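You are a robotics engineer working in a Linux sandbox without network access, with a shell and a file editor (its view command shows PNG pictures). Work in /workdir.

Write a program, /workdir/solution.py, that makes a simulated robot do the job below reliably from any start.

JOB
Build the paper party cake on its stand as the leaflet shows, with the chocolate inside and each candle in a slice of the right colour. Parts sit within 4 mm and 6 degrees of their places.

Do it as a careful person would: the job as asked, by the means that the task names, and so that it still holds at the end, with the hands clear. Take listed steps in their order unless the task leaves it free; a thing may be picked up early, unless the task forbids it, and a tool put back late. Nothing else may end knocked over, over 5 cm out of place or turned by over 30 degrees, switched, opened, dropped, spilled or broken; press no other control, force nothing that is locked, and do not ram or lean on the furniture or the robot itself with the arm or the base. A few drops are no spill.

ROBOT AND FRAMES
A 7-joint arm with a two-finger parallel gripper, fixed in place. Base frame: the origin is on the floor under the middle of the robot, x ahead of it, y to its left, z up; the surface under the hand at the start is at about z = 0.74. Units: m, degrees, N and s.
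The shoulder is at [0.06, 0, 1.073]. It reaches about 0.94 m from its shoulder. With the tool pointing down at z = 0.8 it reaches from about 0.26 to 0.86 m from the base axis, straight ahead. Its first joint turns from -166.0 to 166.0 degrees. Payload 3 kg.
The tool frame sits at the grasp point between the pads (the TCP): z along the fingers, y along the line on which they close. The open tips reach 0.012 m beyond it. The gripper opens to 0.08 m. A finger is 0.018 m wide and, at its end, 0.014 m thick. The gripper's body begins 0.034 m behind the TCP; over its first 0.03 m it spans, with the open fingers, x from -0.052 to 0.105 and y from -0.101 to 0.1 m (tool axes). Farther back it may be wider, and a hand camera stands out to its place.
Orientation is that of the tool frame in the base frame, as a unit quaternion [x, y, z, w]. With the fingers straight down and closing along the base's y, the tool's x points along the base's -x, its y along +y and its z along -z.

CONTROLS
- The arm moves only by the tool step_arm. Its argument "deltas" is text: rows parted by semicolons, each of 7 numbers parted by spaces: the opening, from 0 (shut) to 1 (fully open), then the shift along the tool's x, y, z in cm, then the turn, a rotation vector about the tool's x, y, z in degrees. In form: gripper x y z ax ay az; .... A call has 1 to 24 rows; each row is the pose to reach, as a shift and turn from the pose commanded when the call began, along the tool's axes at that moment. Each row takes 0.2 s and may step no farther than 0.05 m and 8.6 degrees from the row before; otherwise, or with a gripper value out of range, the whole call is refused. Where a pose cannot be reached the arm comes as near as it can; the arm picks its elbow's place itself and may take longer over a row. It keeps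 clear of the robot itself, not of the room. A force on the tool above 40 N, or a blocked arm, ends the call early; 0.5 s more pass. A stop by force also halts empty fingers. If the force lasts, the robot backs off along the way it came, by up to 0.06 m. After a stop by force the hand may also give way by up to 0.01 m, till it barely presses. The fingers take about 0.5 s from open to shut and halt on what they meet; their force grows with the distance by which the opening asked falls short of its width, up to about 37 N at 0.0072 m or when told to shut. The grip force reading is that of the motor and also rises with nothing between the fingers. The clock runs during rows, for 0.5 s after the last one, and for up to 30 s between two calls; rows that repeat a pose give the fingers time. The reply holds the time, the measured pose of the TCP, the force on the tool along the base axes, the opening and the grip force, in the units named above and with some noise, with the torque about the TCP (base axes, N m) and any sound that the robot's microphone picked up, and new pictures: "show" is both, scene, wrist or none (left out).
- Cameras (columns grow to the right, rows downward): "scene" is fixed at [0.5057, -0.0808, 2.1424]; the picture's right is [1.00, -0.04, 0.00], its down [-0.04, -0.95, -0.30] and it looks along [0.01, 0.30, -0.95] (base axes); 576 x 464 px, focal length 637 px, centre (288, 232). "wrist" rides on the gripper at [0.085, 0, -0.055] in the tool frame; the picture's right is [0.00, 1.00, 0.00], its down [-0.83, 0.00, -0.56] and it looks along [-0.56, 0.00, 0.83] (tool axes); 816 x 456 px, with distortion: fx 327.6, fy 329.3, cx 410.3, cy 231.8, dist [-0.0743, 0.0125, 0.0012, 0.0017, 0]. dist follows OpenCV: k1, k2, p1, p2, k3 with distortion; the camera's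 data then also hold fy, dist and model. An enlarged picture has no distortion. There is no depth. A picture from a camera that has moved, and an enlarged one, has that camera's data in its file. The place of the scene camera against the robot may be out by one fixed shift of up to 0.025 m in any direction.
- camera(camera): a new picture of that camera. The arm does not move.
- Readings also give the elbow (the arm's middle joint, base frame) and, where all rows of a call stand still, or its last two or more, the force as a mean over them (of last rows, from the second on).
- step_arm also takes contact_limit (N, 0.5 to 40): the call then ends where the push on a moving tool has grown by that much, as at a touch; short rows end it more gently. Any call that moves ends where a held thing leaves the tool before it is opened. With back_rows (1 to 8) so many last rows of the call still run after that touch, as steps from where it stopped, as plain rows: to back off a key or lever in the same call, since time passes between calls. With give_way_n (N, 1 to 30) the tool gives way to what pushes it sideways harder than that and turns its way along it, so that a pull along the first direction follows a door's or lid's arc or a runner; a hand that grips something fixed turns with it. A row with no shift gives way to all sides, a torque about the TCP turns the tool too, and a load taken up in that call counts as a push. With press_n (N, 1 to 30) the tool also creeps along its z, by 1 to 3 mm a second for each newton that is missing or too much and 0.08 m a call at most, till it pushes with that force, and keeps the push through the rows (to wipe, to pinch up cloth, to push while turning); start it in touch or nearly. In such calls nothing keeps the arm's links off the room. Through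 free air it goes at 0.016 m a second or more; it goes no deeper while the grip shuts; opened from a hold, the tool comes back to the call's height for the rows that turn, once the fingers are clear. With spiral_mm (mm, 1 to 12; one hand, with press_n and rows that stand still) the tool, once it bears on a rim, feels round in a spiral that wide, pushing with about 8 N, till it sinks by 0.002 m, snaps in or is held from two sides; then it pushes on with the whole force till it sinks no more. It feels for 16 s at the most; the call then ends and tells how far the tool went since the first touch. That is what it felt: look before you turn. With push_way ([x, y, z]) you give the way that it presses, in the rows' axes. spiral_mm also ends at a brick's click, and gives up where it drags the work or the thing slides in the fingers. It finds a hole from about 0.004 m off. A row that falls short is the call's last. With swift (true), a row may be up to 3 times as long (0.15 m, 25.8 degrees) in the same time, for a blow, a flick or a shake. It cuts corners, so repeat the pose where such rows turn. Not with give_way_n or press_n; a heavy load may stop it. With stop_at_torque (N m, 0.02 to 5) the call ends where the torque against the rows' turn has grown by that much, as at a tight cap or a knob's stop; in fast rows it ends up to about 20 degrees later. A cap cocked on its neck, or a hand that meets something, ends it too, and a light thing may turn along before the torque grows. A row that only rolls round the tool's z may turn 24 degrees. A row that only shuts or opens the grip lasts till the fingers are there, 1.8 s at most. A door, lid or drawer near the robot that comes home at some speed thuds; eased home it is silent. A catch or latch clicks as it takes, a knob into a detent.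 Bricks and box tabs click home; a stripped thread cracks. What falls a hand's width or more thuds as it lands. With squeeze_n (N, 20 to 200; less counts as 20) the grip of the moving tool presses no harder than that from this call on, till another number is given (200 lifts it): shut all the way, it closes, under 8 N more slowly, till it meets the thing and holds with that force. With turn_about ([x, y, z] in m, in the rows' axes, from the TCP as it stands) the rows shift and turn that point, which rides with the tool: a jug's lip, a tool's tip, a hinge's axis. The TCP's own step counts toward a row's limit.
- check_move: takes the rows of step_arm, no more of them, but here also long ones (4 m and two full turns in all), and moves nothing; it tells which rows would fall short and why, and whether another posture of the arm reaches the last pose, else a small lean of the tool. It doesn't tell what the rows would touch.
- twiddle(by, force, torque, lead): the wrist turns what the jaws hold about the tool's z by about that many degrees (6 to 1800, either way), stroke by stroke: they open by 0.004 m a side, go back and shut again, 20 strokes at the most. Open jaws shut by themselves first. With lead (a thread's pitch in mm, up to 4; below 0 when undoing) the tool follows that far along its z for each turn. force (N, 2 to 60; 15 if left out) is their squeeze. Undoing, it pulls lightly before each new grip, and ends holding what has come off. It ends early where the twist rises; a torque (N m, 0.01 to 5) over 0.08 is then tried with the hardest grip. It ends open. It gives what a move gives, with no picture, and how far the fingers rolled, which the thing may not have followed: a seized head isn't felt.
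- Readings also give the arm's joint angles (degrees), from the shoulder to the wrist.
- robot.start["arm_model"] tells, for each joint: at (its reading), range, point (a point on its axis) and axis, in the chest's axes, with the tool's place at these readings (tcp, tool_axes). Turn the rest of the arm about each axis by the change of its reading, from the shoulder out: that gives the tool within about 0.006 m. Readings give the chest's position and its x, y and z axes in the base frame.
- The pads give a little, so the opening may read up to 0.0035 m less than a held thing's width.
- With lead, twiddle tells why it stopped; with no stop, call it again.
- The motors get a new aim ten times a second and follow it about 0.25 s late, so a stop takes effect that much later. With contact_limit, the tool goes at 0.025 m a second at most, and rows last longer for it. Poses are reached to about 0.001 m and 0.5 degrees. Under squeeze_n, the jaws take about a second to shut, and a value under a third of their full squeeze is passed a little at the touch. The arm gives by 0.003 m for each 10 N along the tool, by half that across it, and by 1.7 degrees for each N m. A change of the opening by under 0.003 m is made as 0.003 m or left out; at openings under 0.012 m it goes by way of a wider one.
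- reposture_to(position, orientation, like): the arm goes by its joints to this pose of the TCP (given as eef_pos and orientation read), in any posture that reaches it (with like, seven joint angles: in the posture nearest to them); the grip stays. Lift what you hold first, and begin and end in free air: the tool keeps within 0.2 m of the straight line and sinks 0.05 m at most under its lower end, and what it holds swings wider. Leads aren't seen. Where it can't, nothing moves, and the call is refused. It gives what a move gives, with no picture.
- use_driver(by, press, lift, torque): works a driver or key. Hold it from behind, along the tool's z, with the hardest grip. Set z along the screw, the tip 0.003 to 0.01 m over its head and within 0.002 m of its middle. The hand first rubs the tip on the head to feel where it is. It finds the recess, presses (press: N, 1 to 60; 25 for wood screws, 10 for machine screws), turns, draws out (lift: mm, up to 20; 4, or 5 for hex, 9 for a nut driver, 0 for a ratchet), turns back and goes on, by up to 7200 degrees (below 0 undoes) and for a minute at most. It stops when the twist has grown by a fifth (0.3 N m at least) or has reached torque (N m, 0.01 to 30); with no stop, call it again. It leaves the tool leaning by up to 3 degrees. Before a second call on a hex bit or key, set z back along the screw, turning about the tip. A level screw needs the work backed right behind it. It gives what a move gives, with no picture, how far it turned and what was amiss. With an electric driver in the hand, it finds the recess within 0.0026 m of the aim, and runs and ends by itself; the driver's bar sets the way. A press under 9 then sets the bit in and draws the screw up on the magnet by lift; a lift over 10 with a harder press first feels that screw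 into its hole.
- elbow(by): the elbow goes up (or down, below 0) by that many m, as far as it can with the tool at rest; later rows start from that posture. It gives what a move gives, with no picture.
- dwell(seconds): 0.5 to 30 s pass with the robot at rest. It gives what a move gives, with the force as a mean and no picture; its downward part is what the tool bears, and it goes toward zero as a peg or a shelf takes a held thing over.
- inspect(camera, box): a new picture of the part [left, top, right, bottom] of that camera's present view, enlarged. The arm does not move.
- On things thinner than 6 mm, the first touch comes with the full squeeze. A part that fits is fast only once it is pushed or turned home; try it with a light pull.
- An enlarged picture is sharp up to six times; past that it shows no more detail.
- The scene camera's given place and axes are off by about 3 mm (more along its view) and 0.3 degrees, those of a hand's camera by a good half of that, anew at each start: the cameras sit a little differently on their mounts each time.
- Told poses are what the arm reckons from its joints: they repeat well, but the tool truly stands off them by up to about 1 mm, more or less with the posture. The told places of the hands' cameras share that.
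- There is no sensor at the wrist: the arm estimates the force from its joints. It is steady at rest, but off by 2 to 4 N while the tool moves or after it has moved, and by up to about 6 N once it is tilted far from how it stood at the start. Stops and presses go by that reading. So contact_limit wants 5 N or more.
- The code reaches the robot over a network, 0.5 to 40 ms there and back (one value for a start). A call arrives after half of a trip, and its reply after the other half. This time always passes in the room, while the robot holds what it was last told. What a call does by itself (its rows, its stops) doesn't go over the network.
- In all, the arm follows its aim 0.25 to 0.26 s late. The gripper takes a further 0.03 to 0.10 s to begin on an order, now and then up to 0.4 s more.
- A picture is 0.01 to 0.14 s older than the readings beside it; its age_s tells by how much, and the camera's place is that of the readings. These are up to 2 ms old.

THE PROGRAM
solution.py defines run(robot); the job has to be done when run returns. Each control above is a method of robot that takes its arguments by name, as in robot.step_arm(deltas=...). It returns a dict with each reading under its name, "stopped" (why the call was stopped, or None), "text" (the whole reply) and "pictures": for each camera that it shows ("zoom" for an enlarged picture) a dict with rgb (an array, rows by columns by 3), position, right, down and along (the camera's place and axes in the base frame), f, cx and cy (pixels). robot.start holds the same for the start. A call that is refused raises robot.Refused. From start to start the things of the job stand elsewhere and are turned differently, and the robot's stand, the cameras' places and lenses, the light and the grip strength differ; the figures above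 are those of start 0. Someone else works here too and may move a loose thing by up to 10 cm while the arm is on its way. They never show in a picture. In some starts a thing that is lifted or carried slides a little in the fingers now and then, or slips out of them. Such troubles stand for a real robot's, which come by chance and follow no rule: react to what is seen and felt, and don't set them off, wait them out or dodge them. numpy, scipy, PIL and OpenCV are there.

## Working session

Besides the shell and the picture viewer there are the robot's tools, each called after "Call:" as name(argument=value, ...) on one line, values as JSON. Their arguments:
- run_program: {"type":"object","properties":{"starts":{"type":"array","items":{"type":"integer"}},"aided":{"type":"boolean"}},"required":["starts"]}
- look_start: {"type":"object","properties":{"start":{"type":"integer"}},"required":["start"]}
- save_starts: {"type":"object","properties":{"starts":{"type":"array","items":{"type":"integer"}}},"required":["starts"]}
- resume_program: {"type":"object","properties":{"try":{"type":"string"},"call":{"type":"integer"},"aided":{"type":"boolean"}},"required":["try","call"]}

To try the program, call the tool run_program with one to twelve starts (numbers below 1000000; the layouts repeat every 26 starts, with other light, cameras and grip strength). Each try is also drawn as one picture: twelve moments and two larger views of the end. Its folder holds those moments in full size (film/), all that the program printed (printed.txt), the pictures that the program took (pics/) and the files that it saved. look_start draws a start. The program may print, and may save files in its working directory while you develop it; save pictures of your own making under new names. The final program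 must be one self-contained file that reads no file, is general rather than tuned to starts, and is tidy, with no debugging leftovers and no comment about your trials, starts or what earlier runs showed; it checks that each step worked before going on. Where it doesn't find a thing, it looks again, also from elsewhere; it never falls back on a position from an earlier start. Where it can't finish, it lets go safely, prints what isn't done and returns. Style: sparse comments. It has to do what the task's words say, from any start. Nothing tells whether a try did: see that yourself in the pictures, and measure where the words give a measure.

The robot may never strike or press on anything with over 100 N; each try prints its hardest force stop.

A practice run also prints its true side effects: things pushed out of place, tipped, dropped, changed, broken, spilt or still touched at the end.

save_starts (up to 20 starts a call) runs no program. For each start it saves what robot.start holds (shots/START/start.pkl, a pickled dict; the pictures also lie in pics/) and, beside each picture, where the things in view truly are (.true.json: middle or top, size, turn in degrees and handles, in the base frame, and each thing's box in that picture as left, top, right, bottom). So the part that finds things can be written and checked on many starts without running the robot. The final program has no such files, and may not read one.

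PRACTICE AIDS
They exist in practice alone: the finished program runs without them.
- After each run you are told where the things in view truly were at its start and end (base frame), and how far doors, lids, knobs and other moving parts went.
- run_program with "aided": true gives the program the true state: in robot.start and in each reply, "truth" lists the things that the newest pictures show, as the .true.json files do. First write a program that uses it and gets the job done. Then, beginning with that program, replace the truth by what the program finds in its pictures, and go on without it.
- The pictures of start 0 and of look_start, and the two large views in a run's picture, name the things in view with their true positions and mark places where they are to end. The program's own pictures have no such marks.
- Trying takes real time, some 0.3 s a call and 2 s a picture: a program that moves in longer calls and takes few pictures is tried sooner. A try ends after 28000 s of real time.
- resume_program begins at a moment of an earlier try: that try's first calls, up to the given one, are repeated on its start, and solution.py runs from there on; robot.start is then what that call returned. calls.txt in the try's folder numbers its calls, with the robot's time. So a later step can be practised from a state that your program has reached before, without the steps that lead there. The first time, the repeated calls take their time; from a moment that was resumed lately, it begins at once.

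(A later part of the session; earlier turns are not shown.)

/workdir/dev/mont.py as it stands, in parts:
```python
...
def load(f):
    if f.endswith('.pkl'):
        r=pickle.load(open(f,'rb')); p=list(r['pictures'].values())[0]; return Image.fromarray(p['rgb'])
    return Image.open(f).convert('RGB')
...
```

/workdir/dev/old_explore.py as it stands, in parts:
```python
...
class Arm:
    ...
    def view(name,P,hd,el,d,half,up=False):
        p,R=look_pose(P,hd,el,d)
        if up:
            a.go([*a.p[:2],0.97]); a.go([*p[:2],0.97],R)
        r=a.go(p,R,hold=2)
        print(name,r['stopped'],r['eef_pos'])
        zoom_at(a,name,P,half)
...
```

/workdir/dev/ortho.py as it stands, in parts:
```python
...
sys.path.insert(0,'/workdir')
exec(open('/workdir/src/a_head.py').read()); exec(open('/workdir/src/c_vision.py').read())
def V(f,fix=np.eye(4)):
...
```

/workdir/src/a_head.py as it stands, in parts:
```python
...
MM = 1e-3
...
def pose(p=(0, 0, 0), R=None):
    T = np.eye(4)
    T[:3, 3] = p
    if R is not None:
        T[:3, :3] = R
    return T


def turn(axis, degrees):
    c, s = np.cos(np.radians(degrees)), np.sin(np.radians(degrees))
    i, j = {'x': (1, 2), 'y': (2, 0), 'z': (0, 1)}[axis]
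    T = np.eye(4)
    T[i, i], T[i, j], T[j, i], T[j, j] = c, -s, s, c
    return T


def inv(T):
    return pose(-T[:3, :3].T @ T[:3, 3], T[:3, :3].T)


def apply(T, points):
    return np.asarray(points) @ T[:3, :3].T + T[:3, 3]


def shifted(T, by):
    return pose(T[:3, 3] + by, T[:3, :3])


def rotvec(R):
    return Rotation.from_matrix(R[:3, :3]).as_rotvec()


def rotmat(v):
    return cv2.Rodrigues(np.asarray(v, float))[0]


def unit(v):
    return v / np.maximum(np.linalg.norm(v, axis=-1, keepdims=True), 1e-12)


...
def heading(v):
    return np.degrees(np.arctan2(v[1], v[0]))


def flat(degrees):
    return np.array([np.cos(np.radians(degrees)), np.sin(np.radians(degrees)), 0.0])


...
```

View /tmp/m0.png

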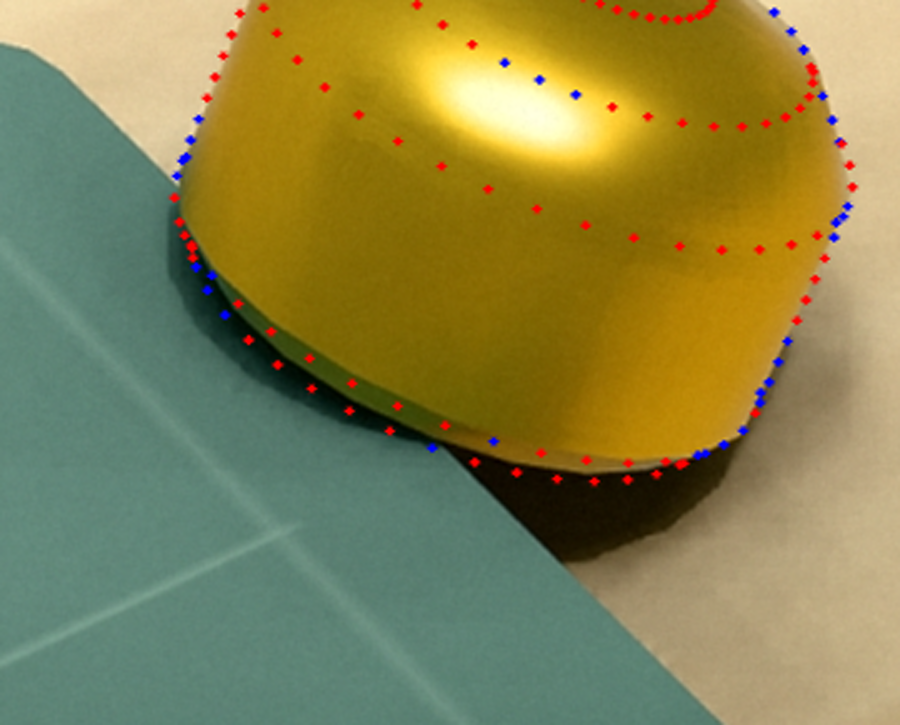

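View /tmp/m1.png

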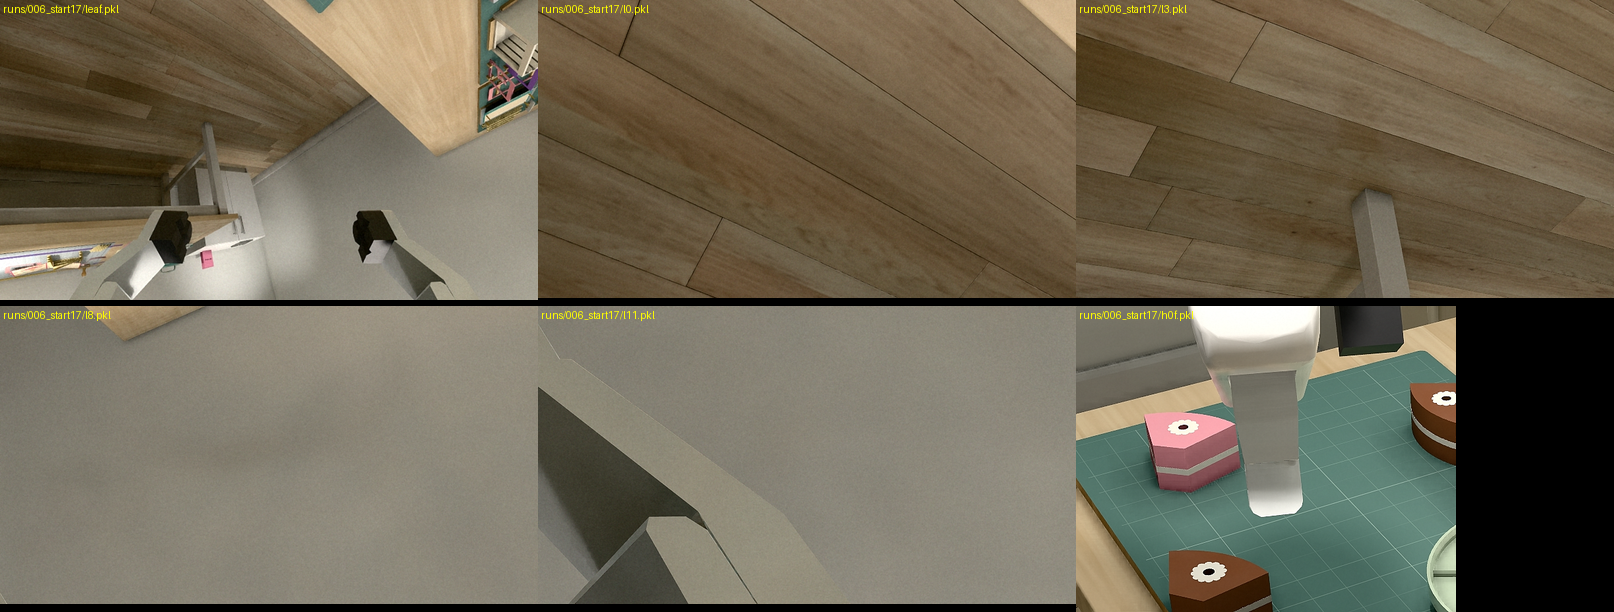

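```bash
cd /workdir && python3 - <<'E'
import cv2,pickle,numpy as np
ims=[]
for k in range(26):
    p=pickle.load(open(f'/workdir/shots/{k}/start.pkl','rb'))['pictures']['scene']
    print(k,p['position'],p['along'],p['f'],p['rgb'].shape)
    ims.append(cv2.resize(p['rgb'][...,::-1],(346,278),interpolation=cv2.INTER_AREA))
rows=[np.hstack(ims[r*5:r*5+5]) for r in range(4)]
cv2.imwrite('/tmp/m1.png',np.vstack(rows))
E
```

```text
0 [ 0.5057 -0.0808  2.1424] [ 0.0116  0.3045 -0.9524] 637.4 (464, 576, 3)
1 [0.4062 0.1311 1.765 ] [ 0.0801  0.177  -0.9809] 571.9 (464, 576, 3)
2 [0.2567 0.2935 1.7968] [ 0.0212  0.182  -0.9831] 538.7 (464, 576, 3)
3 [0.2449 0.146  2.1045] [ 0.1431  0.2313 -0.9623] 637.4 (464, 576, 3)
4 [0.196  0.4395 1.826 ] [ 0.293  -0.0173 -0.956 ] 584.1 (464, 576, 3)
5 [0.2593 0.3856 1.7858] [ 0.2653  0.0674 -0.9618] 584.9 (464, 576, 3)
6 [-0.1275  0.5048  1.9136] [ 0.5252 -0.1548 -0.8368] 637.4 (464, 576, 3)
7 [ 0.5824 -0.0387  1.7271] [-0.074   0.2686 -0.9604] 535.7 (464, 576, 3)
8 [0.5405 0.1579 1.8005] [ 0.0172  0.2114 -0.9772] 460.8 (464, 576, 3)
9 [ 0.5386 -0.5022  1.7713] [-0.0473  0.7091 -0.7036] 637.4 (464, 576, 3)
10 [0.2852 0.0445 1.7938] [ 0.2067  0.173  -0.963 ] 578.0 (464, 576, 3)
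11 [0.5279 0.0579 1.8034] [ 0.0569  0.2696 -0.9613] 608.3 (464, 576, 3)
12 [0.3826 0.1948 1.8128] [ 0.145   0.1676 -0.9751] 636.8 (464, 576, 3)
13 [0.2614 0.2361 1.8131] [ 0.1775  0.1042 -0.9786] 520.9 (464, 576, 3)
14 [0.2312 0.535  1.7611] [ 0.2287 -0.1768 -0.9573] 489.8 (464, 576, 3)
15 [0.4977 0.1631 1.764 ] [ 0.0644  0.1596 -0.9851] 545.8 (464, 576, 3)
16 [0.4781 0.0793 1.7782] [ 0.1038  0.1611 -0.9815] 496.6 (464, 576, 3)
17 [ 0.7421 -0.4138  1.3378] [-0.199   0.7802 -0.593 ] 513.0 (464, 576, 3)
18 [-0.3552  0.5651  1.9335] [ 0.5705 -0.1346 -0.8102] 637.4 (464, 576, 3)
19 [0.4265 0.2191 1.796 ] [ 0.1777  0.2255 -0.9579] 590.9 (464, 576, 3)
20 [0.2428 0.1729 2.1253] [ 0.1667  0.1863 -0.9682] 637.4 (464, 576, 3)
21 [0.2394 0.2016 1.7537] [ 0.3283  0.2254 -0.9173] 575.1 (464, 576, 3)
22 [0.2043 0.3893 1.6989] [ 0.3922 -0.0205 -0.9196] 519.2 (464, 576, 3)
23 [0.2276 0.2493 1.8032] [ 0.2375  0.119  -0.9641] 621.3 (464, 576, 3)
24 [0.2814 0.1526 1.8178] [ 0.1832  0.101  -0.9779] 545.8 (464, 576, 3)
25 [0.3971 0.3481 1.7921] [ 0.0874  0.0557 -0.9946] 491.5 (464, 576, 3)
```

View /tmp/m1.png

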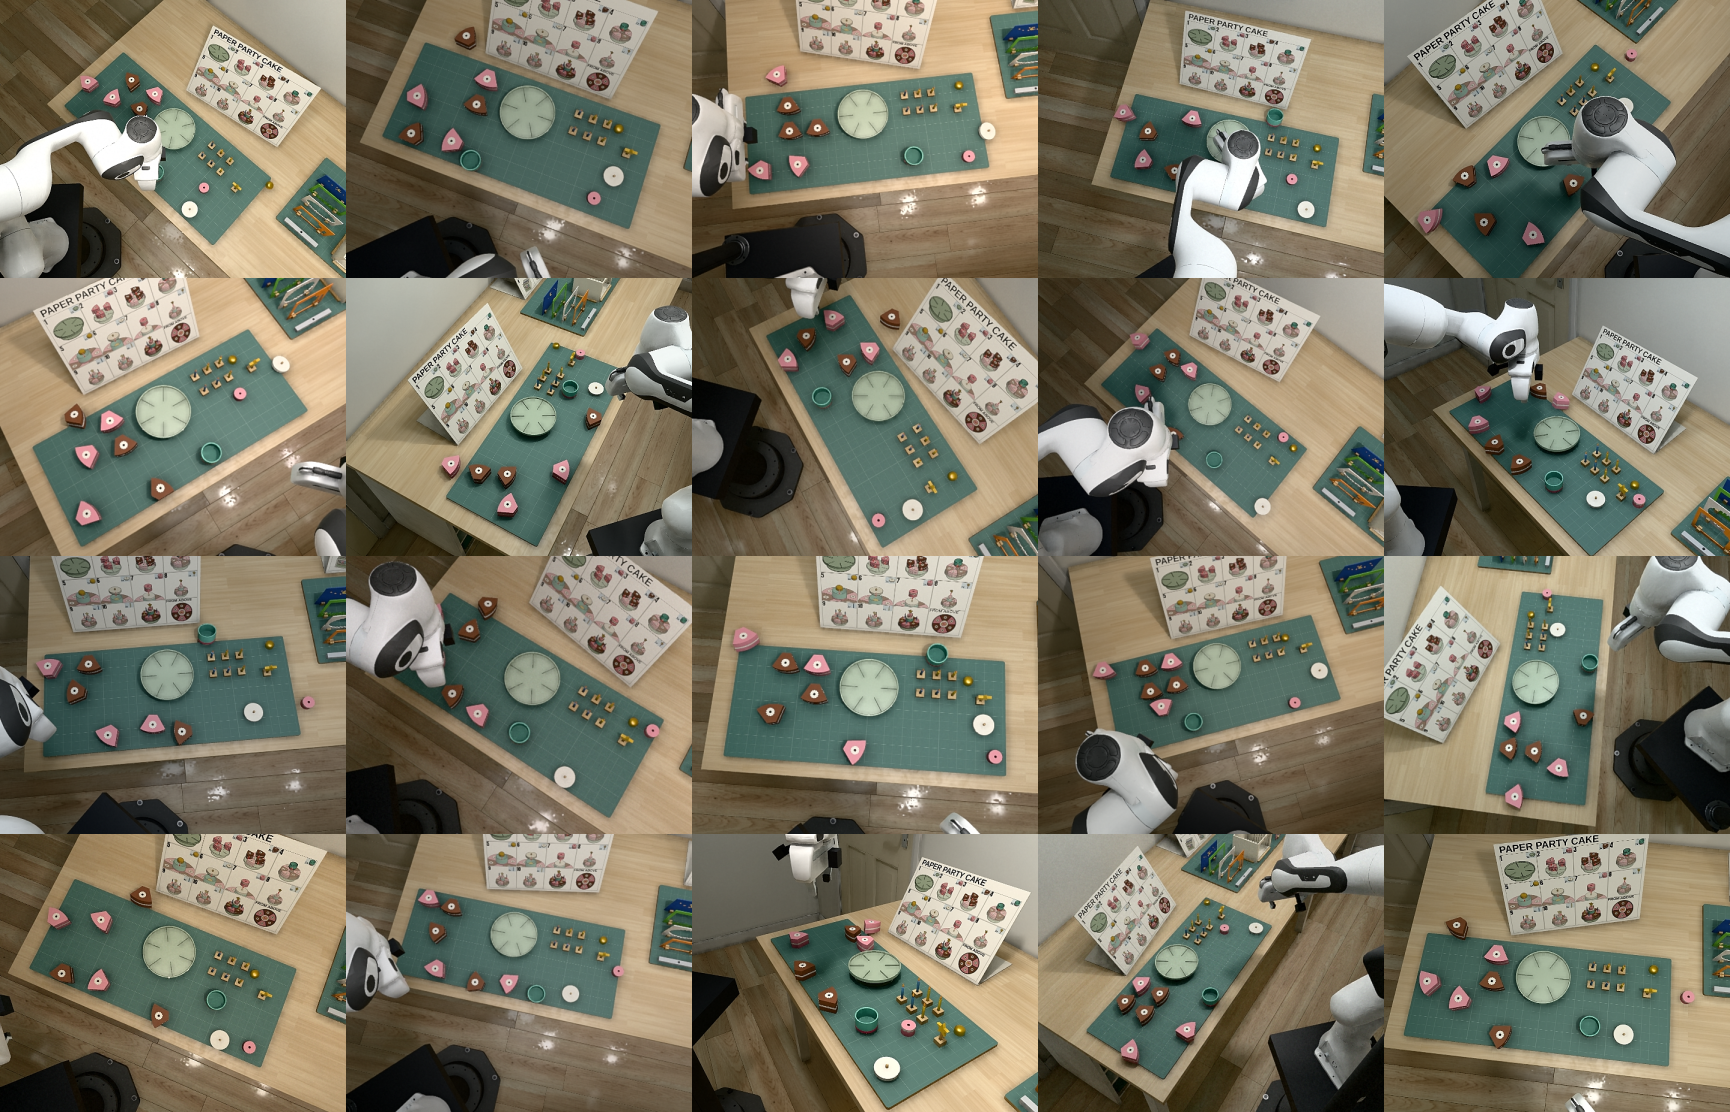

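```bash
cd /workdir && cat > src/b_shape.py <<'E'
# ---------------------------------------------------------------- shapes (drawn in mm, origin under the middle)

def planes_of(points, grow=0.0):
    planes = np.unique(ConvexHull(points).equations.round(7), axis=0)
    return planes - (0, 0, 0, grow)


def ring(r, z, n):
    a = np.arange(n) * 2 * np.pi / n
    return np.column_stack([r * np.cos(a), r * np.sin(a), np.full(n, float(z))])


def cuboid(x, y, z):
    return np.array(list(itertools.product(x, y, z)), float)


def skin_of(points, step):
    """Points spread over the convex hull of the given ones."""
    out = []
    for corners in points[ConvexHull(points).simplices]:
        n = int(np.linalg.norm(corners - np.roll(corners, 1, 0), axis=1).max() / step * 1.5) + 1
        out.append(np.array([(i, j, n - i - j) for i in range(n + 1) for j in range(n + 1 - i)]) / n @ corners)
    out = np.vstack([points, *out])
    return out[np.unique((out / step).round(), axis=0, return_index=True)[1]]


class Shape:
    """Edges to fit to pictures, and convex bodies that hide and collide."""

    def __init__(self, smooth=False):
        self.smooth = smooth  # shows its outline only
        self.edges = np.zeros((0, 8))  # point, direction, weight, and +1 or -1 where the inner side is lighter or darker
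        self.cones, self.solids, self.hulls = [], [], []

    def add(self, points, along, weight, inside):
        rows = np.column_stack([points * MM, along, np.tile((weight, inside), (len(points), 1))])
        self.edges = np.vstack([self.edges, rows])
        return self

    def line(self, a, b, weight=1.0, step=2.0, inside=0):
        a, b = np.array(a, float), np.array(b, float)
        n = max(int(round(np.linalg.norm(b - a) / step)), 2)
        points = a + (np.arange(n)[:, None] + 0.7) / (n + 0.4) * (b - a)
        return self.add(points, np.tile(unit(b - a), (n, 1)), weight, inside)

    def loop(self, corners, weight=1.0, step=2.0, inside=0):
        for a, b in zip(corners, np.roll(corners, -1, 0)):
            self.line(a, b, weight, step, inside)
        return self

    def circle(self, r, z, n, weight=1.0, x=0.0, arc=180.0, inside=0):
        a = np.radians(((np.arange(n) + 0.5) / n * 2 - 1) * arc)
        points = np.column_stack([x + r * np.cos(a), r * np.sin(a), np.full(n, float(z))])
        return self.add(points, np.column_stack([-np.sin(a), np.cos(a), np.zeros(n)]), weight, inside)

    def cone(self, r0, z0, r1, z1, n, weight=1.0):
        for share in (np.arange(n) + 0.5) / n:
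            self.cones.append(((r0 + share * (r1 - r0)) * MM, (z0 + share * (z1 - z0)) * MM, (r1 - r0) / (z1 - z0), weight))
        return self

    def solid(self, points, hides=True):
        self.hulls.append(np.array(points, float) * MM)
        if hides:
            self.solids.append(planes_of(self.hulls[-1], -0.2 * MM))
        return self

    def drum(self, *profile, hides=True):
        return self.solid(np.vstack([ring(r, z, 36 if r > 10 else 12) for r, z in profile]), hides)

    def join(self, other, T=np.eye(4)):
        self.edges = np.vstack([self.edges, np.column_stack(
            [apply(T, other.edges[:, :3]), other.edges[:, 3:6] @ T[:3, :3].T, other.edges[:, 6:]])])
        self.solids += [planes @ inv(T) for planes in other.solids]
        self.hulls += [apply(T, hull) for hull in other.hulls]
        return self

    @property
    def corners(self):
        return np.vstack(self.hulls)

    @property
    def bulk(self):
        return self.edges[:, 6].sum() + 2 * sum(cone[3] for cone in self.cones)

    def solids_at(self, T):
        return [planes @ inv(T) for planes in self.solids]

    def outline(self, eye):
        """The fixed edges, with the contours that the round parts show to this eye."""
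        rows = [self.edges]
        if self.cones:
            r, z, slope, weight = np.array(self.cones).T
            cos = (r + slope * (eye[2] - z)) / max(np.hypot(eye[0], eye[1]), 1e-6)
            for side in (-1, 1):
                a = np.arctan2(eye[1], eye[0]) + side * np.arccos(np.clip(cos, -1, 1))
                along = unit(np.column_stack([slope * np.cos(a), slope * np.sin(a), np.ones(len(a))]))
                rows.append(np.column_stack([r * np.cos(a), r * np.sin(a), z, along, weight, 0 * z])[np.abs(cos) < 0.95])
        return np.vstack(rows)


E
cat > src/c_vision.py <<'E'
# ---------------------------------------------------------------- pictures and model fitting

class View:
    """A pinhole picture; T is the camera's pose (x right, y down, z along)."""

    def __init__(self, picture, fix=np.eye(4)):
        axes = np.array([picture['right'], picture['down'], picture['along']], float).T
        u, _, vt = np.linalg.svd(axes)
        self.told = pose(picture['position'], u @ vt)
        self.T = self.told @ fix
        self.f, self.centre = picture['f'], np.array([picture['cx'], picture['cy']]) - 0.5
        rgb = np.ascontiguousarray(picture['rgb'][..., :3], np.uint8)
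        self.valid = np.ones(rgb.shape[:2], bool)
        if picture.get('dist') is not None:
            lens = np.array([[self.f, 0, self.centre[0]], [0, picture['fy'], self.centre[1]], [0, 0, 1]])
            self.centre = self.centre + (50, 20)
            ideal = np.array([[self.f, 0, self.centre[0]], [0, self.f, self.centre[1]], [0, 0, 1]])
            size = (rgb.shape[1] + 100, rgb.shape[0] + 40)
            maps = cv2.initUndistortRectifyMap(lens, np.array(picture['dist'], float), None, ideal, size, cv2.CV_32FC1)
            self.valid = cv2.remap(np.ones(rgb.shape[:2], np.float32), *maps, cv2.INTER_LINEAR) > 0.99
            rgb = cv2.remap(rgb, *maps, cv2.INTER_CUBIC, borderMode=cv2.BORDER_REPLICATE)
        self.rgb = rgb
        self.size = np.array(rgb.shape[1::-1])
        self.blurs = {}
        self.hand = []

    @property
    def eye(self):
        return self.T[:3, 3]

    def project(self, points):
        c = apply(inv(self.T), points)
        return self.f * c[..., :2] / np.maximum(c[..., 2:], 1e-3) + self.centre

    def depth(self, points):
        return (np.asarray(points) - self.eye) @ self.T[:3, 2]

    def shows(self, pixels, margin=3):
        inside = np.all((pixels >= margin) & (pixels < self.size - 1 - margin), -1)
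        u, v = np.moveaxis(np.clip(pixels, 0, self.size - 1).astype(int), -1, 0)
        return inside & self.valid[v, u]

    def silhouette(self, hulls):
        mask = np.zeros(self.valid.shape, np.uint8)
        for hull in hulls:
            if (self.depth(hull) > 0.01).sum() > 2:
                cv2.fillConvexPoly(mask, cv2.convexHull(self.project(hull[self.depth(hull) > 0.01]).astype(np.int32)), 1)
        return mask

    def blurred(self, blur):
        """The picture on a scale that lifts dark contrasts."""
        if blur not in self.blurs:
            self.blurs[blur] = cv2.GaussianBlur(np.sqrt(self.rgb.astype(np.float32) + 20) * 20, (0, 0), 0.8 * blur)
        return self.blurs[blur]

    def edge_maps(self, shrink):
        """For eight directions, how near each pixel of the shrunken picture is to an edge across it."""
        image = cv2.resize(self.blurred(1), None, fx=shrink, fy=shrink, interpolation=cv2.INTER_AREA)
        gx, gy = (cv2.Sobel(image, cv2.CV_32F, *order) / 4 for order in ((1, 0), (0, 1)))
        whole = np.sqrt((gx ** 2 + gy ** 2).sum(2)) + 1e-3
        maps = []
        for c, s in ring(1, 0, 16)[:8, :2].tolist():
            across = np.linalg.norm(gx * c + gy * s, axis=2)
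            strength = np.clip((across - 4) / 22, 0, 1) ** 0.7 * (across / whole) ** 10
            maps.append(np.pad(cv2.GaussianBlur(strength, (0, 0), 0.7)[2:-2, 2:-2], 2))
        return np.array(maps)


def lookup(image, pixels, border=cv2.BORDER_REPLICATE):
    return cv2.remap(image, pixels.astype(np.float32), None, cv2.INTER_LINEAR, borderMode=border)


def hidden(eye, points, solids):
    """Which points a convex solid, given by its planes, hides from the eye."""
    out = np.zeros(len(points), bool)
    for planes in solids:
        rate = (points - eye) @ planes[:, :3].T
        cross = -(planes[:, :3] @ eye + planes[:, 3]) / np.where(np.abs(rate) < 1e-9, 1e-9, rate)
        out |= np.where(rate < -1e-9, cross, 0).max(1) < np.minimum(np.where(rate >= -1e-9, cross, 1).min(1), 1)
    return out


def visible_edges(view, shape, T, blockers=(), framed=True):
    """The shape's edge rows that the view can show, with their pixels and normals."""
    rows = shape.outline(apply(inv(T), view.eye))
    points = apply(T, rows[:, :3])
    pixels = view.project(points)
    tangent = view.project(points + rows[:, 3:6] @ T[:3, :3].T * MM) - pixels
    depth = view.depth(points)
    keep = (depth > 0.02) & (np.linalg.norm(tangent, axis=1) * depth > 0.2 * view.f * MM)
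    if framed:
        keep &= view.shows(pixels)
    beyond = points + (points - view.eye) * 0.3 * shape.smooth
    keep[keep] = ~hidden(view.eye, beyond[keep], shape.solids_at(T))
    keep[keep] = ~hidden(view.eye, points[keep], [*view.hand, *blockers])
    return rows[keep], pixels[keep], unit(tangent[keep])[:, ::-1] * (1, -1)


def find_edges(view, shape, T, reach, blockers=()):
    """Looks for the picture's edge across each visible edge point of the shape, within reach (m)."""
    rows, pixels, normal = visible_edges(view, shape, T, blockers)
    if len(rows) < 6:
        return None
    scale = view.f / np.median(view.depth(apply(T, rows[:, :3])))
    span = max(reach * scale, 2.0)
    blur = 1 if span < 9 else 2 if span < 20 else 3
    steps = np.arange(-int(span / blur * 1.5) - 2, int(span / blur * 1.5) + 3) * blur / 1.5
    lines = pixels[:, None] + steps[None, :, None] * normal[:, None]
    tangent = normal[:, None, ::-1] * (1, -1)
    profile = sum(lookup(view.blurred(blur), lines + k * blur * tangent) for k in (-2, 0, 2)) / 3
    change = profile[:, 2:] - profile[:, :-2]
    slope = np.linalg.norm(change, axis=2) * (change.sum(2) * rows[:, 7:] >= 0)
    before, middle, after = slope[:, :-2], slope[:, 1:-1], slope[:, 2:]
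    peaks = (middle >= before) & (middle > after) & (middle > 4)
    merit = np.where(peaks, np.minimum(middle, 80) ** 0.7 * np.exp(-(steps[2:-2] / span) ** 2 * 1.5), 0)
    best = merit.argmax(1)
    a, b, c = (m[np.arange(len(best)), best] for m in (before, middle, after))
    offset = steps[2:-2][best] + 0.5 * (a - c) / np.minimum(a - 2 * b + c, -1e-6) * blur / 1.5
    found = merit.max(1) > 0
    offset = np.where(found, offset, 0)
    return dict(local=rows[:, :3], target=pixels + offset[:, None] * normal, normal=normal, offset=offset,
                scale=scale, weight=rows[:, 6], trust=found * np.clip((b - 3) / 12, 0, 1))


def misfits(view, T, edges):
    """Distances (m) of the shape's edge points from the found edges, and how they change with the pose."""
    points = apply(T, edges['local'])
    pixels = view.project(points)
    xy = (pixels - view.centre) / view.f
    n = edges['normal']
    way = np.column_stack([n, -(n * xy).sum(1)]) @ view.T[:3, :3].T
    error = ((pixels - edges['target']) * n).sum(1) * view.depth(points) / view.f
    return error, np.hstack([way, np.cross(points - T[:3, 3], way)])


def doubt(mm, degrees, frame=np.eye(4), arm=np.zeros(3)):
    """A pose's covariance, from spreads along the frame's axes; it turns about a point that lies arm behind it."""
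    A = np.kron(np.eye(2), frame[:3, :3])
    A[:3, 3:] = np.cross(frame[:3, :3].T, arm).T
    return A @ np.diag(np.r_[np.array(mm) * MM, np.radians(degrees)] ** 2) @ A.T


def fit(shape, view, T, spread, blockers=(), reaches=(3, 2, 1.2, 0.7, 0.5)):
    """Moves the shape onto the picture's edges; returns its pose and the share of its edges that are borne out."""
    prior, stiffness = T, np.linalg.inv(spread)
    for reach in reaches:
        edges = find_edges(view, shape, T, reach * MM, blockers)
        if edges is None:
            return T, 0.0
        noise = max(0.3 * reach * MM, 0.6 / edges['scale'])
        for _ in range(3):
            error, J = misfits(view, T, edges)
            w = edges['weight'] * edges['trust'] / (noise ** 2 + error ** 2) / 3
            step = -np.linalg.solve(stiffness + J.T @ (J * w[:, None]),
                                    stiffness @ difference(prior, T) + J.T @ (w * error))
            T = nudged(T, step)
    return T, support(shape, view, T, blockers)


def support(shape, view, T, blockers=()):
    edges = find_edges(view, shape, T, 0.6 * MM, blockers)
    if edges is None:
        return 0.0
    slack = max(0.25 * MM * edges['scale'], 0.9)
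    good = edges['weight'] * edges['trust'] * np.exp(-0.5 * (edges['offset'] / slack) ** 2)
    return good.sum() / max(edges['weight'].sum(), 0.12 * shape.bulk)


def search(shape, view, guesses, radius, step, blockers=()):
    """Slides each guessed pose about the level, by up to radius; returns them at their best places, best first."""
    shrink = min(1.0, 1.2 * view.depth(guesses[0][:3, 3]) / (view.f * step))
    maps = view.edge_maps(shrink)
    line = np.arange(-round(radius / step), round(radius / step) + 1) * step
    shifts = cuboid(line, line, [0])
    moved = (shifts @ view.T[:3, :3]).astype(np.float32)
    results = []
    for T in guesses:
        rows, _, normal = visible_edges(view, shape, T, blockers, framed=False)
        rows, normal = rows[::len(rows) // 120 + 1], normal[::len(rows) // 120 + 1]
        c = apply(inv(view.T) @ T, rows[:, :3]).astype(np.float32)[:, None] + moved
        u, v = (np.clip((view.f * c[..., k] / c[..., 2] + view.centre[k] + 0.5) * shrink, 0, maps.shape[2 - k] - 1)
                .astype(int) for k in (0, 1))
        way = np.round(heading(normal.T) / 22.5).astype(int) % 8
        score = rows[:, 6] @ maps[way[:, None], v, u] / (rows[:, 6].sum() + 5)
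        results.append((score.max(), shifted(T, shifts[score.argmax()])))
    return [T for _, T in sorted(results, key=lambda result: -result[0])]


E
python3 - <<'E'
s=open('/workdir/src/a_head.py').read()
s=s.replace('''def unit(v):''','''def difference(A, B):
    """The shift and the turn (base axes) that take A to B."""
    return np.r_[B[:3, 3] - A[:3, 3], rotvec(B[:3, :3] @ A[:3, :3].T)]


def nudged(T, step):
    return pose(T[:3, 3] + step[:3], rotmat(step[3:]) @ T[:3, :3])


def unit(v):''')
open('/workdir/src/a_head.py','w').write(s)
E
cat runs/009_start0/calls.txt | head -8 | cut -c1-400; ls runs/009_start0/pics | head -6; cat runs/009_start0/pics/$(ls runs/009_start0/pics | grep json | sed -n 3p); python3 - <<'E'
import pickle,numpy as np
for k in range(26):
    s=pickle.load(open(f'/workdir/shots/{k}/start.pkl','rb')); print(k,s['eef_pos'],s['orientation'],s['joint angles'],s['chest position'])
E
```

```text
1 2.1 s step_arm
2 5.4 s step_arm
3 5.4 s inspect
4 7.7 s step_arm
5 7.7 s inspect
6 10.1 s step_arm
7 10.1 s inspect
8 11.6 s step_arm
000_scene.json
000_scene.png
000_wrist.json
000_wrist.png
004_zoom.json
004_zoom.png
{"position": [0.4213, 0.498, 0.9844], "right": [0.7058, 0.7084, -0.0033], "down": [0.5878, -0.5831, 0.5607], "along": [0.3953, -0.3977, -0.828], "f": 578.5, "cx": 410.3, "cy": 228.4, "age_s": 0.027}0 [0.4334, 0.2191, 1.0329] [0.0, 1.0, 0.0, 0.001] [29.0, -17.2, 1.4, 143.2, 0.4, 53.9, 30.1] [-0.0001, -0.0001, 1.073]
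1 [0.3983, -0.0521, 1.0292] [0.001, 1.0, 0.0, 0.001] [-7.5, -34.6, -1.2, 158.2, -0.8, 56.3, -8.0] [0.0001, -0.0001, 1.073]
2 [-0.0302, 0.4518, 1.0068] [0.001, 1.0, 0.0, 0.0] [35.1, -23.2, 64.4, 139.1, 26.0, 54.3, 81.9] [-0.0, 0.0001, 1.073]
3 [0.4091, 0.3106, 1.0182] [0.0, 1.0, 0.0, 0.0] [41.5, -9.9, 0.1, 138.2, 0.0, 51.6, 41.7] [0.0, 0.0, 1.073]
4 [0.3875, 0.3679, 1.0444] [0.0, 1.0, 0.0, 0.0] [48.3, -7.7, 0.0, 131.5, 0.0, 56.1, 48.3] [0.0, 0.0003, 1.0728]
5 [0.3952, 0.1105, 1.0797] [0.0, 1.0, 0.0, 0.0] [18.9, -35.6, -0.6, 151.2, -0.4, 64.4, 18.6] [0.0003, -0.0, 1.073]
6 [0.4055, 0.0263, 1.0676] [0.001, 1.0, 0.0, 0.0] [4.3, -36.4, 0.0, 153.5, 0.1, 62.8, 4.4] [-0.0, 0.0001, 1.0732]
7 [0.3614, 0.4277, 1.0476] [0.0, 1.0, 0.0, -0.001] [54.5, -2.7, 0.3, 125.4, 0.1, 57.3, 54.7] [-0.0001, 0.0001, 1.0731]
8 [0.4113, 0.2569, 1.0815] [0.0, 1.0, 0.0, -0.001] [34.3, -19.8, 1.7, 138.2, 0.8, 61.7, 35.6] [-0.0001, 0.0001, 1.0728]
9 [0.3899, 0.4019, 1.0198] [0.001, 1.0, 0.0, 0.0] [50.2, -1.4, 0.4, 128.2, 0.0, 53.2, 50.7] [-0.0, 0.0001, 1.073]
10 [0.2234, 0.4138, 1.0682] [-0.001, 1.0, 0.0, 0.0] [68.2, -17.4, 0.2, 138.0, 0.1, 59.4, 68.3] [-0.0, 0.0001, 1.0732]
11 [0.3943, 0.3965, 1.0397] [0.001, 1.0, 0.0, 0.0] [49.2, -2.9, 0.6, 126.9, 0.0, 56.1, 49.9] [0.0, 0.0, 1.0729]
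12 [0.4383, -0.0527, 1.1062] [0.0, 1.0, 0.0, 0.0] [-5.8, -31.0, -1.9, 143.8, -1.0, 67.2, -7.0] [-0.0, 0.0001, 1.073]
13 [0.1861, 0.3705, 1.0639] [0.0, 1.0, 0.001, 0.0] [69.8, -27.1, 1.3, 147.2, 0.7, 59.9, 70.6] [-0.0001, -0.0001, 1.0728]
14 [0.4065, 0.1153, 1.0589] [0.001, 1.0, 0.0, 0.0] [17.4, -32.0, 1.0, 151.7, 0.6, 60.2, 18.0] [-0.0001, -0.0001, 1.073]
15 [0.1894, 0.3403, 1.0947] [0.001, 1.0, 0.001, 0.0] [68.8, -34.1, 0.3, 147.8, 0.2, 66.2, 69.1] [-0.0003, 0.0, 1.0731]
16 [0.2775, 0.3936, 1.0539] [0.0, 1.0, -0.001, 0.0] [60.4, -15.6, 0.7, 138.4, 0.2, 57.3, 60.9] [-0.0001, 0.0001, 1.0731]
17 [0.4641, 0.2507, 1.0659] [0.0, 1.0, 0.0, 0.0] [31.5, -11.9, 0.3, 132.8, 0.1, 59.1, 31.7] [0.0001, 0.0, 1.0729]
18 [0.4759, 0.0939, 1.0441] [0.0, 1.0, 0.0, 0.0] [12.6, -19.1, 0.2, 143.3, 0.1, 55.8, 12.6] [-0.0001, -0.0, 1.0732]
19 [0.4361, 0.077, 1.0515] [0.0, 1.0, 0.0, 0.0] [10.7, -27.7, 0.8, 149.5, 0.5, 58.2, 11.2] [-0.0001, 0.0003, 1.0729]
20 [0.3675, 0.4224, 1.0092] [0.0, 1.0, 0.0, 0.0] [53.8, -0.1, 0.1, 128.4, 0.0, 51.7, 53.9] [-0.0001, 0.0001, 1.073]
21 [0.1429, 0.3952, 1.0113] [0.001, 1.0, 0.0, 0.0] [76.6, -20.5, 1.5, 149.8, 0.7, 50.7, 77.7] [-0.0, 0.0002, 1.073]
22 [0.5062, 0.0707, 1.074] [0.0, 1.0, 0.0, 0.0] [8.9, -16.5, 0.1, 136.2, 0.0, 60.3, 8.9] [0.0, -0.0, 1.073]
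23 [0.4407, -0.0325, 1.0471] [0.001, 1.0, 0.0, 0.0] [-4.0, -27.7, -0.8, 150.2, -0.4, 57.5, -4.5] [0.0001, 0.0, 1.0732]
24 [0.1533, 0.3888, 1.0628] [0.0, 1.0, 0.0, 0.0] [75.0, -25.4, 1.5, 145.9, 0.7, 59.4, 75.9] [-0.0, -0.0002, 1.073]
25 [0.2075, 0.4997, 1.0803] [0.0, 1.0, 0.001, 0.0] [73.4, -4.9, 0.2, 123.0, 0.0, 61.9, 73.5] [0.0, 0.0001, 1.073]
```

```bash
cd /workdir && cat > src/d_parts.py <<'E'
# ---------------------------------------------------------------- the kit (mm)

def stand_shape():
    shape = Shape().circle(81, 6, 120, inside=1).circle(81, -4, 120, 0.5, inside=1)
    section = ((0, 4.5), (-1, 0), (1, 0), (-1, 2.5), (1, 2.5))
    rib = Shape().solid([(x, y, z) for x in (32, 77) for y, z in section])
    for y, z in section[:3]:
        rib.line((34, y, z), (72, y, z), 0.5, 2.7)
    for k in range(6):
        shape.join(rib, turn('z', 60 * k))
    return shape.drum((81, -4), (81, 0)).drum((81, -36), (81, 6), hides=False)


def slice_shape():
    """A wedge with its origin under the hole and x pointing outward."""
    corners = [(12.56, 36.56), (-29.5, 12.27), (-29.5, -12.27), (12.56, -36.56)]
    shape = Shape().circle(3.7, 38, 24, inside=-1)
    for z, weight, inside in ((38, 1, 0), (0, 0.4, 0), (14.7, 0.4, 1), (20.1, 0.4, -1)):
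        shape.circle(75.5, z, 36, weight, -53.5, 28.96, inside)
        for a, b in zip(corners, corners[1:]):
            shape.line((*a, z), (*b, z), weight, 2, inside)
    for a in corners:
        shape.line((*a, 0), (*a, 38), 0.5)
    arc = [75.5 * flat(a)[:2] - (53.5, 0) for a in np.linspace(-28.96, 28.96, 9)]
    return shape.solid([(*a, z) for a in arc + corners[1:3] for z in (0, 38)])


def box_shape():
    shape = Shape().circle(29, 44, 72, inside=1).circle(25.9, 43, 72, inside=-1).cone(29, 9.5, 29, 44, 16)
    shape.circle(29, 9.5, 60, 0.5).circle(29, 15.9, 60, 0.5)
    return shape.drum((29, 9.5), (29, 42.5)).drum((23, 0), (23, 9.5)).drum((29, 42), (29, 44), hides=False)


def chocolate_shape():
    profile = ((13, 0), (14, 1.5), (14, 13), (10.5, 17), (5, 19))
    shape = Shape(smooth=True).cone(14, 1.5, 14, 13, 10).cone(14, 13, 10.5, 17, 4).cone(10.5, 17, 5, 19, 3)
    for r, z in profile:
        shape.circle(r, z, 48, 0.7)
    return shape.drum(*profile)


def lid_shape():
    shape = Shape().circle(29, 14, 72, inside=1).circle(29, 5.9, 72, 0.5).cone(29, 5.9, 29, 14, 4)
    shape.cone(3.46, 15, 3.46, 22.7, 6).circle(3.46, 15, 16, 0.5).circle(1.94, 24, 10, 0.3)
    return shape.drum((29, 5.9), (29, 14), (28, 15)).drum((3.46, 15), (3.46, 22.7), (1.94, 24)).drum((25, 0), (25, 6))


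def top_shape():
    shape = Shape().circle(18, 24, 60).circle(3.8, 24, 24, inside=-1).circle(18, 0, 48, 0.5).cone(18, 0, 18, 24, 12)
    return shape.drum((18, 0), (18, 24))


def stick_shape(height):
    shape = Shape().cone(3.47, 1.3, 3.47, height, int(height / 2)).circle(3.47, 1.3, 24).circle(1.94, 0, 16)
    return shape.drum((1.94, 0), (3.47, 1.3), (3.47, height))


def candle_shape():
    shape = stick_shape(52.1).circle(3.47, 52.1, 16).cone(1, 52.6, 3, 56.7, 3).cone(3, 56.7, 0.4, 66, 6)
    return shape.drum((1, 52.1), (3, 56.7), (0.4, 66))


def star_shape():
    """The star lies in the plane of x and z."""
    shape = stick_shape(42)
    points = np.array([(8.53 if k % 2 else 19) * flat(90 + 36 * k)[[0, 2, 1]] + (0, 0, 50.2) for k in range(10)])
    half = np.array([0, 3.6, 0])
    shape.loop(points - half).loop(points + half)
    for k, point in enumerate(points):
        shape.line(point - half, point + half, 0.5)
        if k % 2 == 0:
            shape.solid([p + h for p in (points[k - 1], point, points[k + 1], points.mean(0)) for h in (half, -half)])
    return shape


def holder_shape():
    square = np.array([(-1, -1, 0), (1, -1, 0), (1, 1, 0), (-1, 1, 0)])
    shape = Shape().loop(square * 11 + UP * 14, 0.5).loop(square * 11, 0.3)
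    return shape.solid(cuboid((-11, 11), (-11, 11), (0, 14)))


def leaflet_shape(width=420, length=297, lean=20):
    """Stands on its lower edge, along x, and leans back toward y."""
    rise = flat(90 - lean)[[2, 0, 1]]
    left, right = np.array([(-width / 2, 0, 0), (width / 2, 0, 0)])
    shape = Shape().loop([left, right, right + rise * length, left + rise * length], step=6)
    for low in np.linspace(0, length, 40, endpoint=False):
        face = [side + rise * up for side in (left, right) for up in (low, low + length / 40)]
        shape.solid(face + [(p[0], rise[1] * length + 60, 0) for p in face], hides=False)
    return shape


class Kind:
    """period: the turn after which it looks the same (0: round); grips: x, y, closing heading, width, tip height."""

    def __init__(self, name, shape, period, grips, sunk):
        self.name, self.shape, self.period, self.grips = name, shape, period, grips
        self.sunk = sunk * MM  # how deep it goes into what carries it
        self.height = shape.corners[:, 2].max()
        self.skin = np.vstack([skin_of(hull, 6 * MM) for hull in shape.hulls])


STAND, HOLDER, LEAFLET = stand_shape(), holder_shape(), leaflet_shape()
SLICE = Kind('slice', slice_shape(), 360,
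             [(-3.75, 0, 0, 51.5, 20), (-3.3, -9.1, 120, 63.3, 20), (-3.3, 9.1, 60, 63.3, 20)], 6)
BOX = Kind('round tier box', box_shape(), 0, [(0, 0, 0, 58, 24)], 10)
CHOCOLATE = Kind('chocolate', chocolate_shape(), 0, [(0, 0, 0, 28, 6)], 31)
LID = Kind('lid', lid_shape(), 0, [(0, 0, 0, 58, 7.5)], 5.9)
TOP = Kind('top tier', top_shape(), 0, [(0, 0, 0, 36, 7)], 9)
STAR = Kind('star', star_shape(), 180, [(0, 0, 90, 7.2, 41)], 14)
CANDLE = Kind('candle', candle_shape(), 0, [(0, 0, 0, 7, 34)], 14)

STEPS = ((SLICE, 'pink', 3), (SLICE, 'brown', 3), (BOX, 'teal', 1), (CHOCOLATE, 'gold', 1), (LID, 'white', 1),
         (TOP, 'pink', 1), (STAR, 'gold', 1), (CANDLE, 'blue', 3), (CANDLE, 'gold', 3))
MAT = cuboid((-390, 390), (-215, 115), (-9, 0)) * MM  # about the foot of the stand
PLATE = 36 * MM  # the stand's floor over the mat
TABLE_HEIGHT = 0.74

# hue, saturation and value ranges, once the mat's colour is set to MAT_RGB
MAT_RGB = np.array([85.0, 115.0, 105.0])
COLOURS = dict(pink=((-35, 12), (0.2, 0.62), (0.3, 9)), brown=((5, 32), (0.45, 1), (0.08, 0.68)),
               teal=((140, 185), (0.36, 1), (0.42, 9)), gold=((36, 66), (0.62, 1), (0.2, 9)),
               white=((-60, 300), (0, 0.16), (0.7, 9)), blue=((190, 235), (0.4, 1), (0.12, 9)),
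               pale=((70, 160), (0.05, 0.22), (0.55, 9)), mat=((135, 190), (0.13, 0.5), (0.12, 0.62)))


def colour_masks(view):
    """For each named colour, where the picture shows it; the mat serves as the reference for white."""
    def hsv(rgb):
        h, s, v = np.moveaxis(cv2.cvtColor((rgb / 255).astype(np.float32), cv2.COLOR_RGB2HSV), 2, 0)
        return (h + 60) % 360 - 60, s, v

    rgb = cv2.GaussianBlur(view.rgb, (0, 0), 0.7)
    h, s, v = hsv(rgb)
    mat = (h > 130) & (h < 195) & (s > 0.14) & (v > 0.15) & view.valid
    channels = hsv(rgb * (MAT_RGB / np.median(rgb[mat], axis=0) if mat.mean() > 0.02 else 1))
    return {name: np.all([(c >= low) & (c <= high) for c, (low, high) in zip(channels, ranges)], 0) & view.valid
            for name, ranges in COLOURS.items()}


def spots(view, mask, frame, reach, size, least):
    """Places on the frame's level, within reach (x, y), where the mask covers a patch of that size; best first."""
    x, y = (np.arange(-r, r, 2 * MM) for r in reach)
    grid = apply(frame, np.stack([*np.meshgrid(x, y), np.zeros((len(y), len(x)))], -1))
    cover = lookup(mask.astype(np.float32), view.project(grid), cv2.BORDER_CONSTANT)
    cover = cv2.GaussianBlur(cover, (0, 0), size / MM / 7)
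    peaks = (cover > least) & (cover == ndimage.maximum_filter(cover, int(size / MM / 2) | 1))
    return list(grid[peaks][np.argsort(-cover[peaks])])


E
cat > dev/lib.py <<'E'
import sys,pickle,json,glob,time,os
os.environ.setdefault('OMP_NUM_THREADS','1')
for f in sorted(glob.glob('/workdir/src/*.py')): exec(compile(open(f).read(),f,'exec'))
np.set_printoptions(precision=3,suppress=True,linewidth=200)
def V(f,fix=np.eye(4)):
    if f.endswith('.pkl'):
        r=pickle.load(open(f,'rb')); return View(list(r['pictures'].values())[0],fix)
    p=json.load(open(f[:-4]+'.json')); p['rgb']=cv2.imread(f)[...,::-1]; return View(p,fix)
def start(k): return pickle.load(open(f'/workdir/shots/{k}/start.pkl','rb'))
def truth(k): return json.load(open(f'/workdir/shots/{k}/pics/000_scene.true.json'))['things']
def draw(view,items,blockers=(),im=None,r=20):
    im=view.rgb.copy() if im is None else im
    for shape,T in items:
        e=find_edges(view,shape,T,0.6*MM,blockers)
        if e is None: continue
        for p,t,o in zip(view.project(apply(T,e['local'])),e['trust'],e['offset']):
            cv2.circle(im,(int(p[0]*16),int(p[1]*16)),r,(0,0,255) if t>0.3 and abs(o)<max(1.2,.3*MM*e['scale']) else (255,0,0),-1,cv2.LINE_AA,4)
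    return im
def sheet(ims,name,cols=2,flip=True,scale=1,labels=None):
    H=max(i.shape[0] for i in ims);W=max(i.shape[1] for i in ims)
    m=np.zeros((H*((len(ims)+cols-1)//cols),W*cols,3),np.uint8)
    for k,i in enumerate(ims):
        m[k//cols*H:k//cols*H+i.shape[0],k%cols*W:k%cols*W+i.shape[1]]=i[::-1,::-1] if flip else i
        if labels: cv2.putText(m,str(labels[k]),(k%cols*W+4,k//cols*H+int(16/scale)),0,.5/scale,(255,255,0),max(1,int(1/scale+.5)))
    cv2.imwrite(name,cv2.resize(m,None,fx=scale,fy=scale,interpolation=cv2.INTER_AREA)[...,::-1])
PAL=dict(pink=(255,120,200),brown=(140,70,20),teal=(0,255,255),gold=(255,220,0),white=(255,255,255),blue=(0,0,255),pale=(120,255,120),mat=(20,60,50))
def paint(view):
    im=np.zeros_like(view.rgb)
    for n,m in list(colour_masks(view).items())[::-1]: im[m]=PAL[n]
    return im
E
cat > /tmp/t2.py <<'E'
exec(open('/workdir/dev/lib.py').read())
ims=[]
for k in (0,1,3,4,7,8,9,13,14,17,20,22):
    v=View(start(k)['pictures']['wrist']); ims+=[v.rgb,paint(v)]
sheet(ims,'/tmp/m0.png',4,scale=.48)
E
time python3 /tmp/t2.py
```

```text
real	0m1.472s
user	0m1.074s
sys	0m0.274s
```

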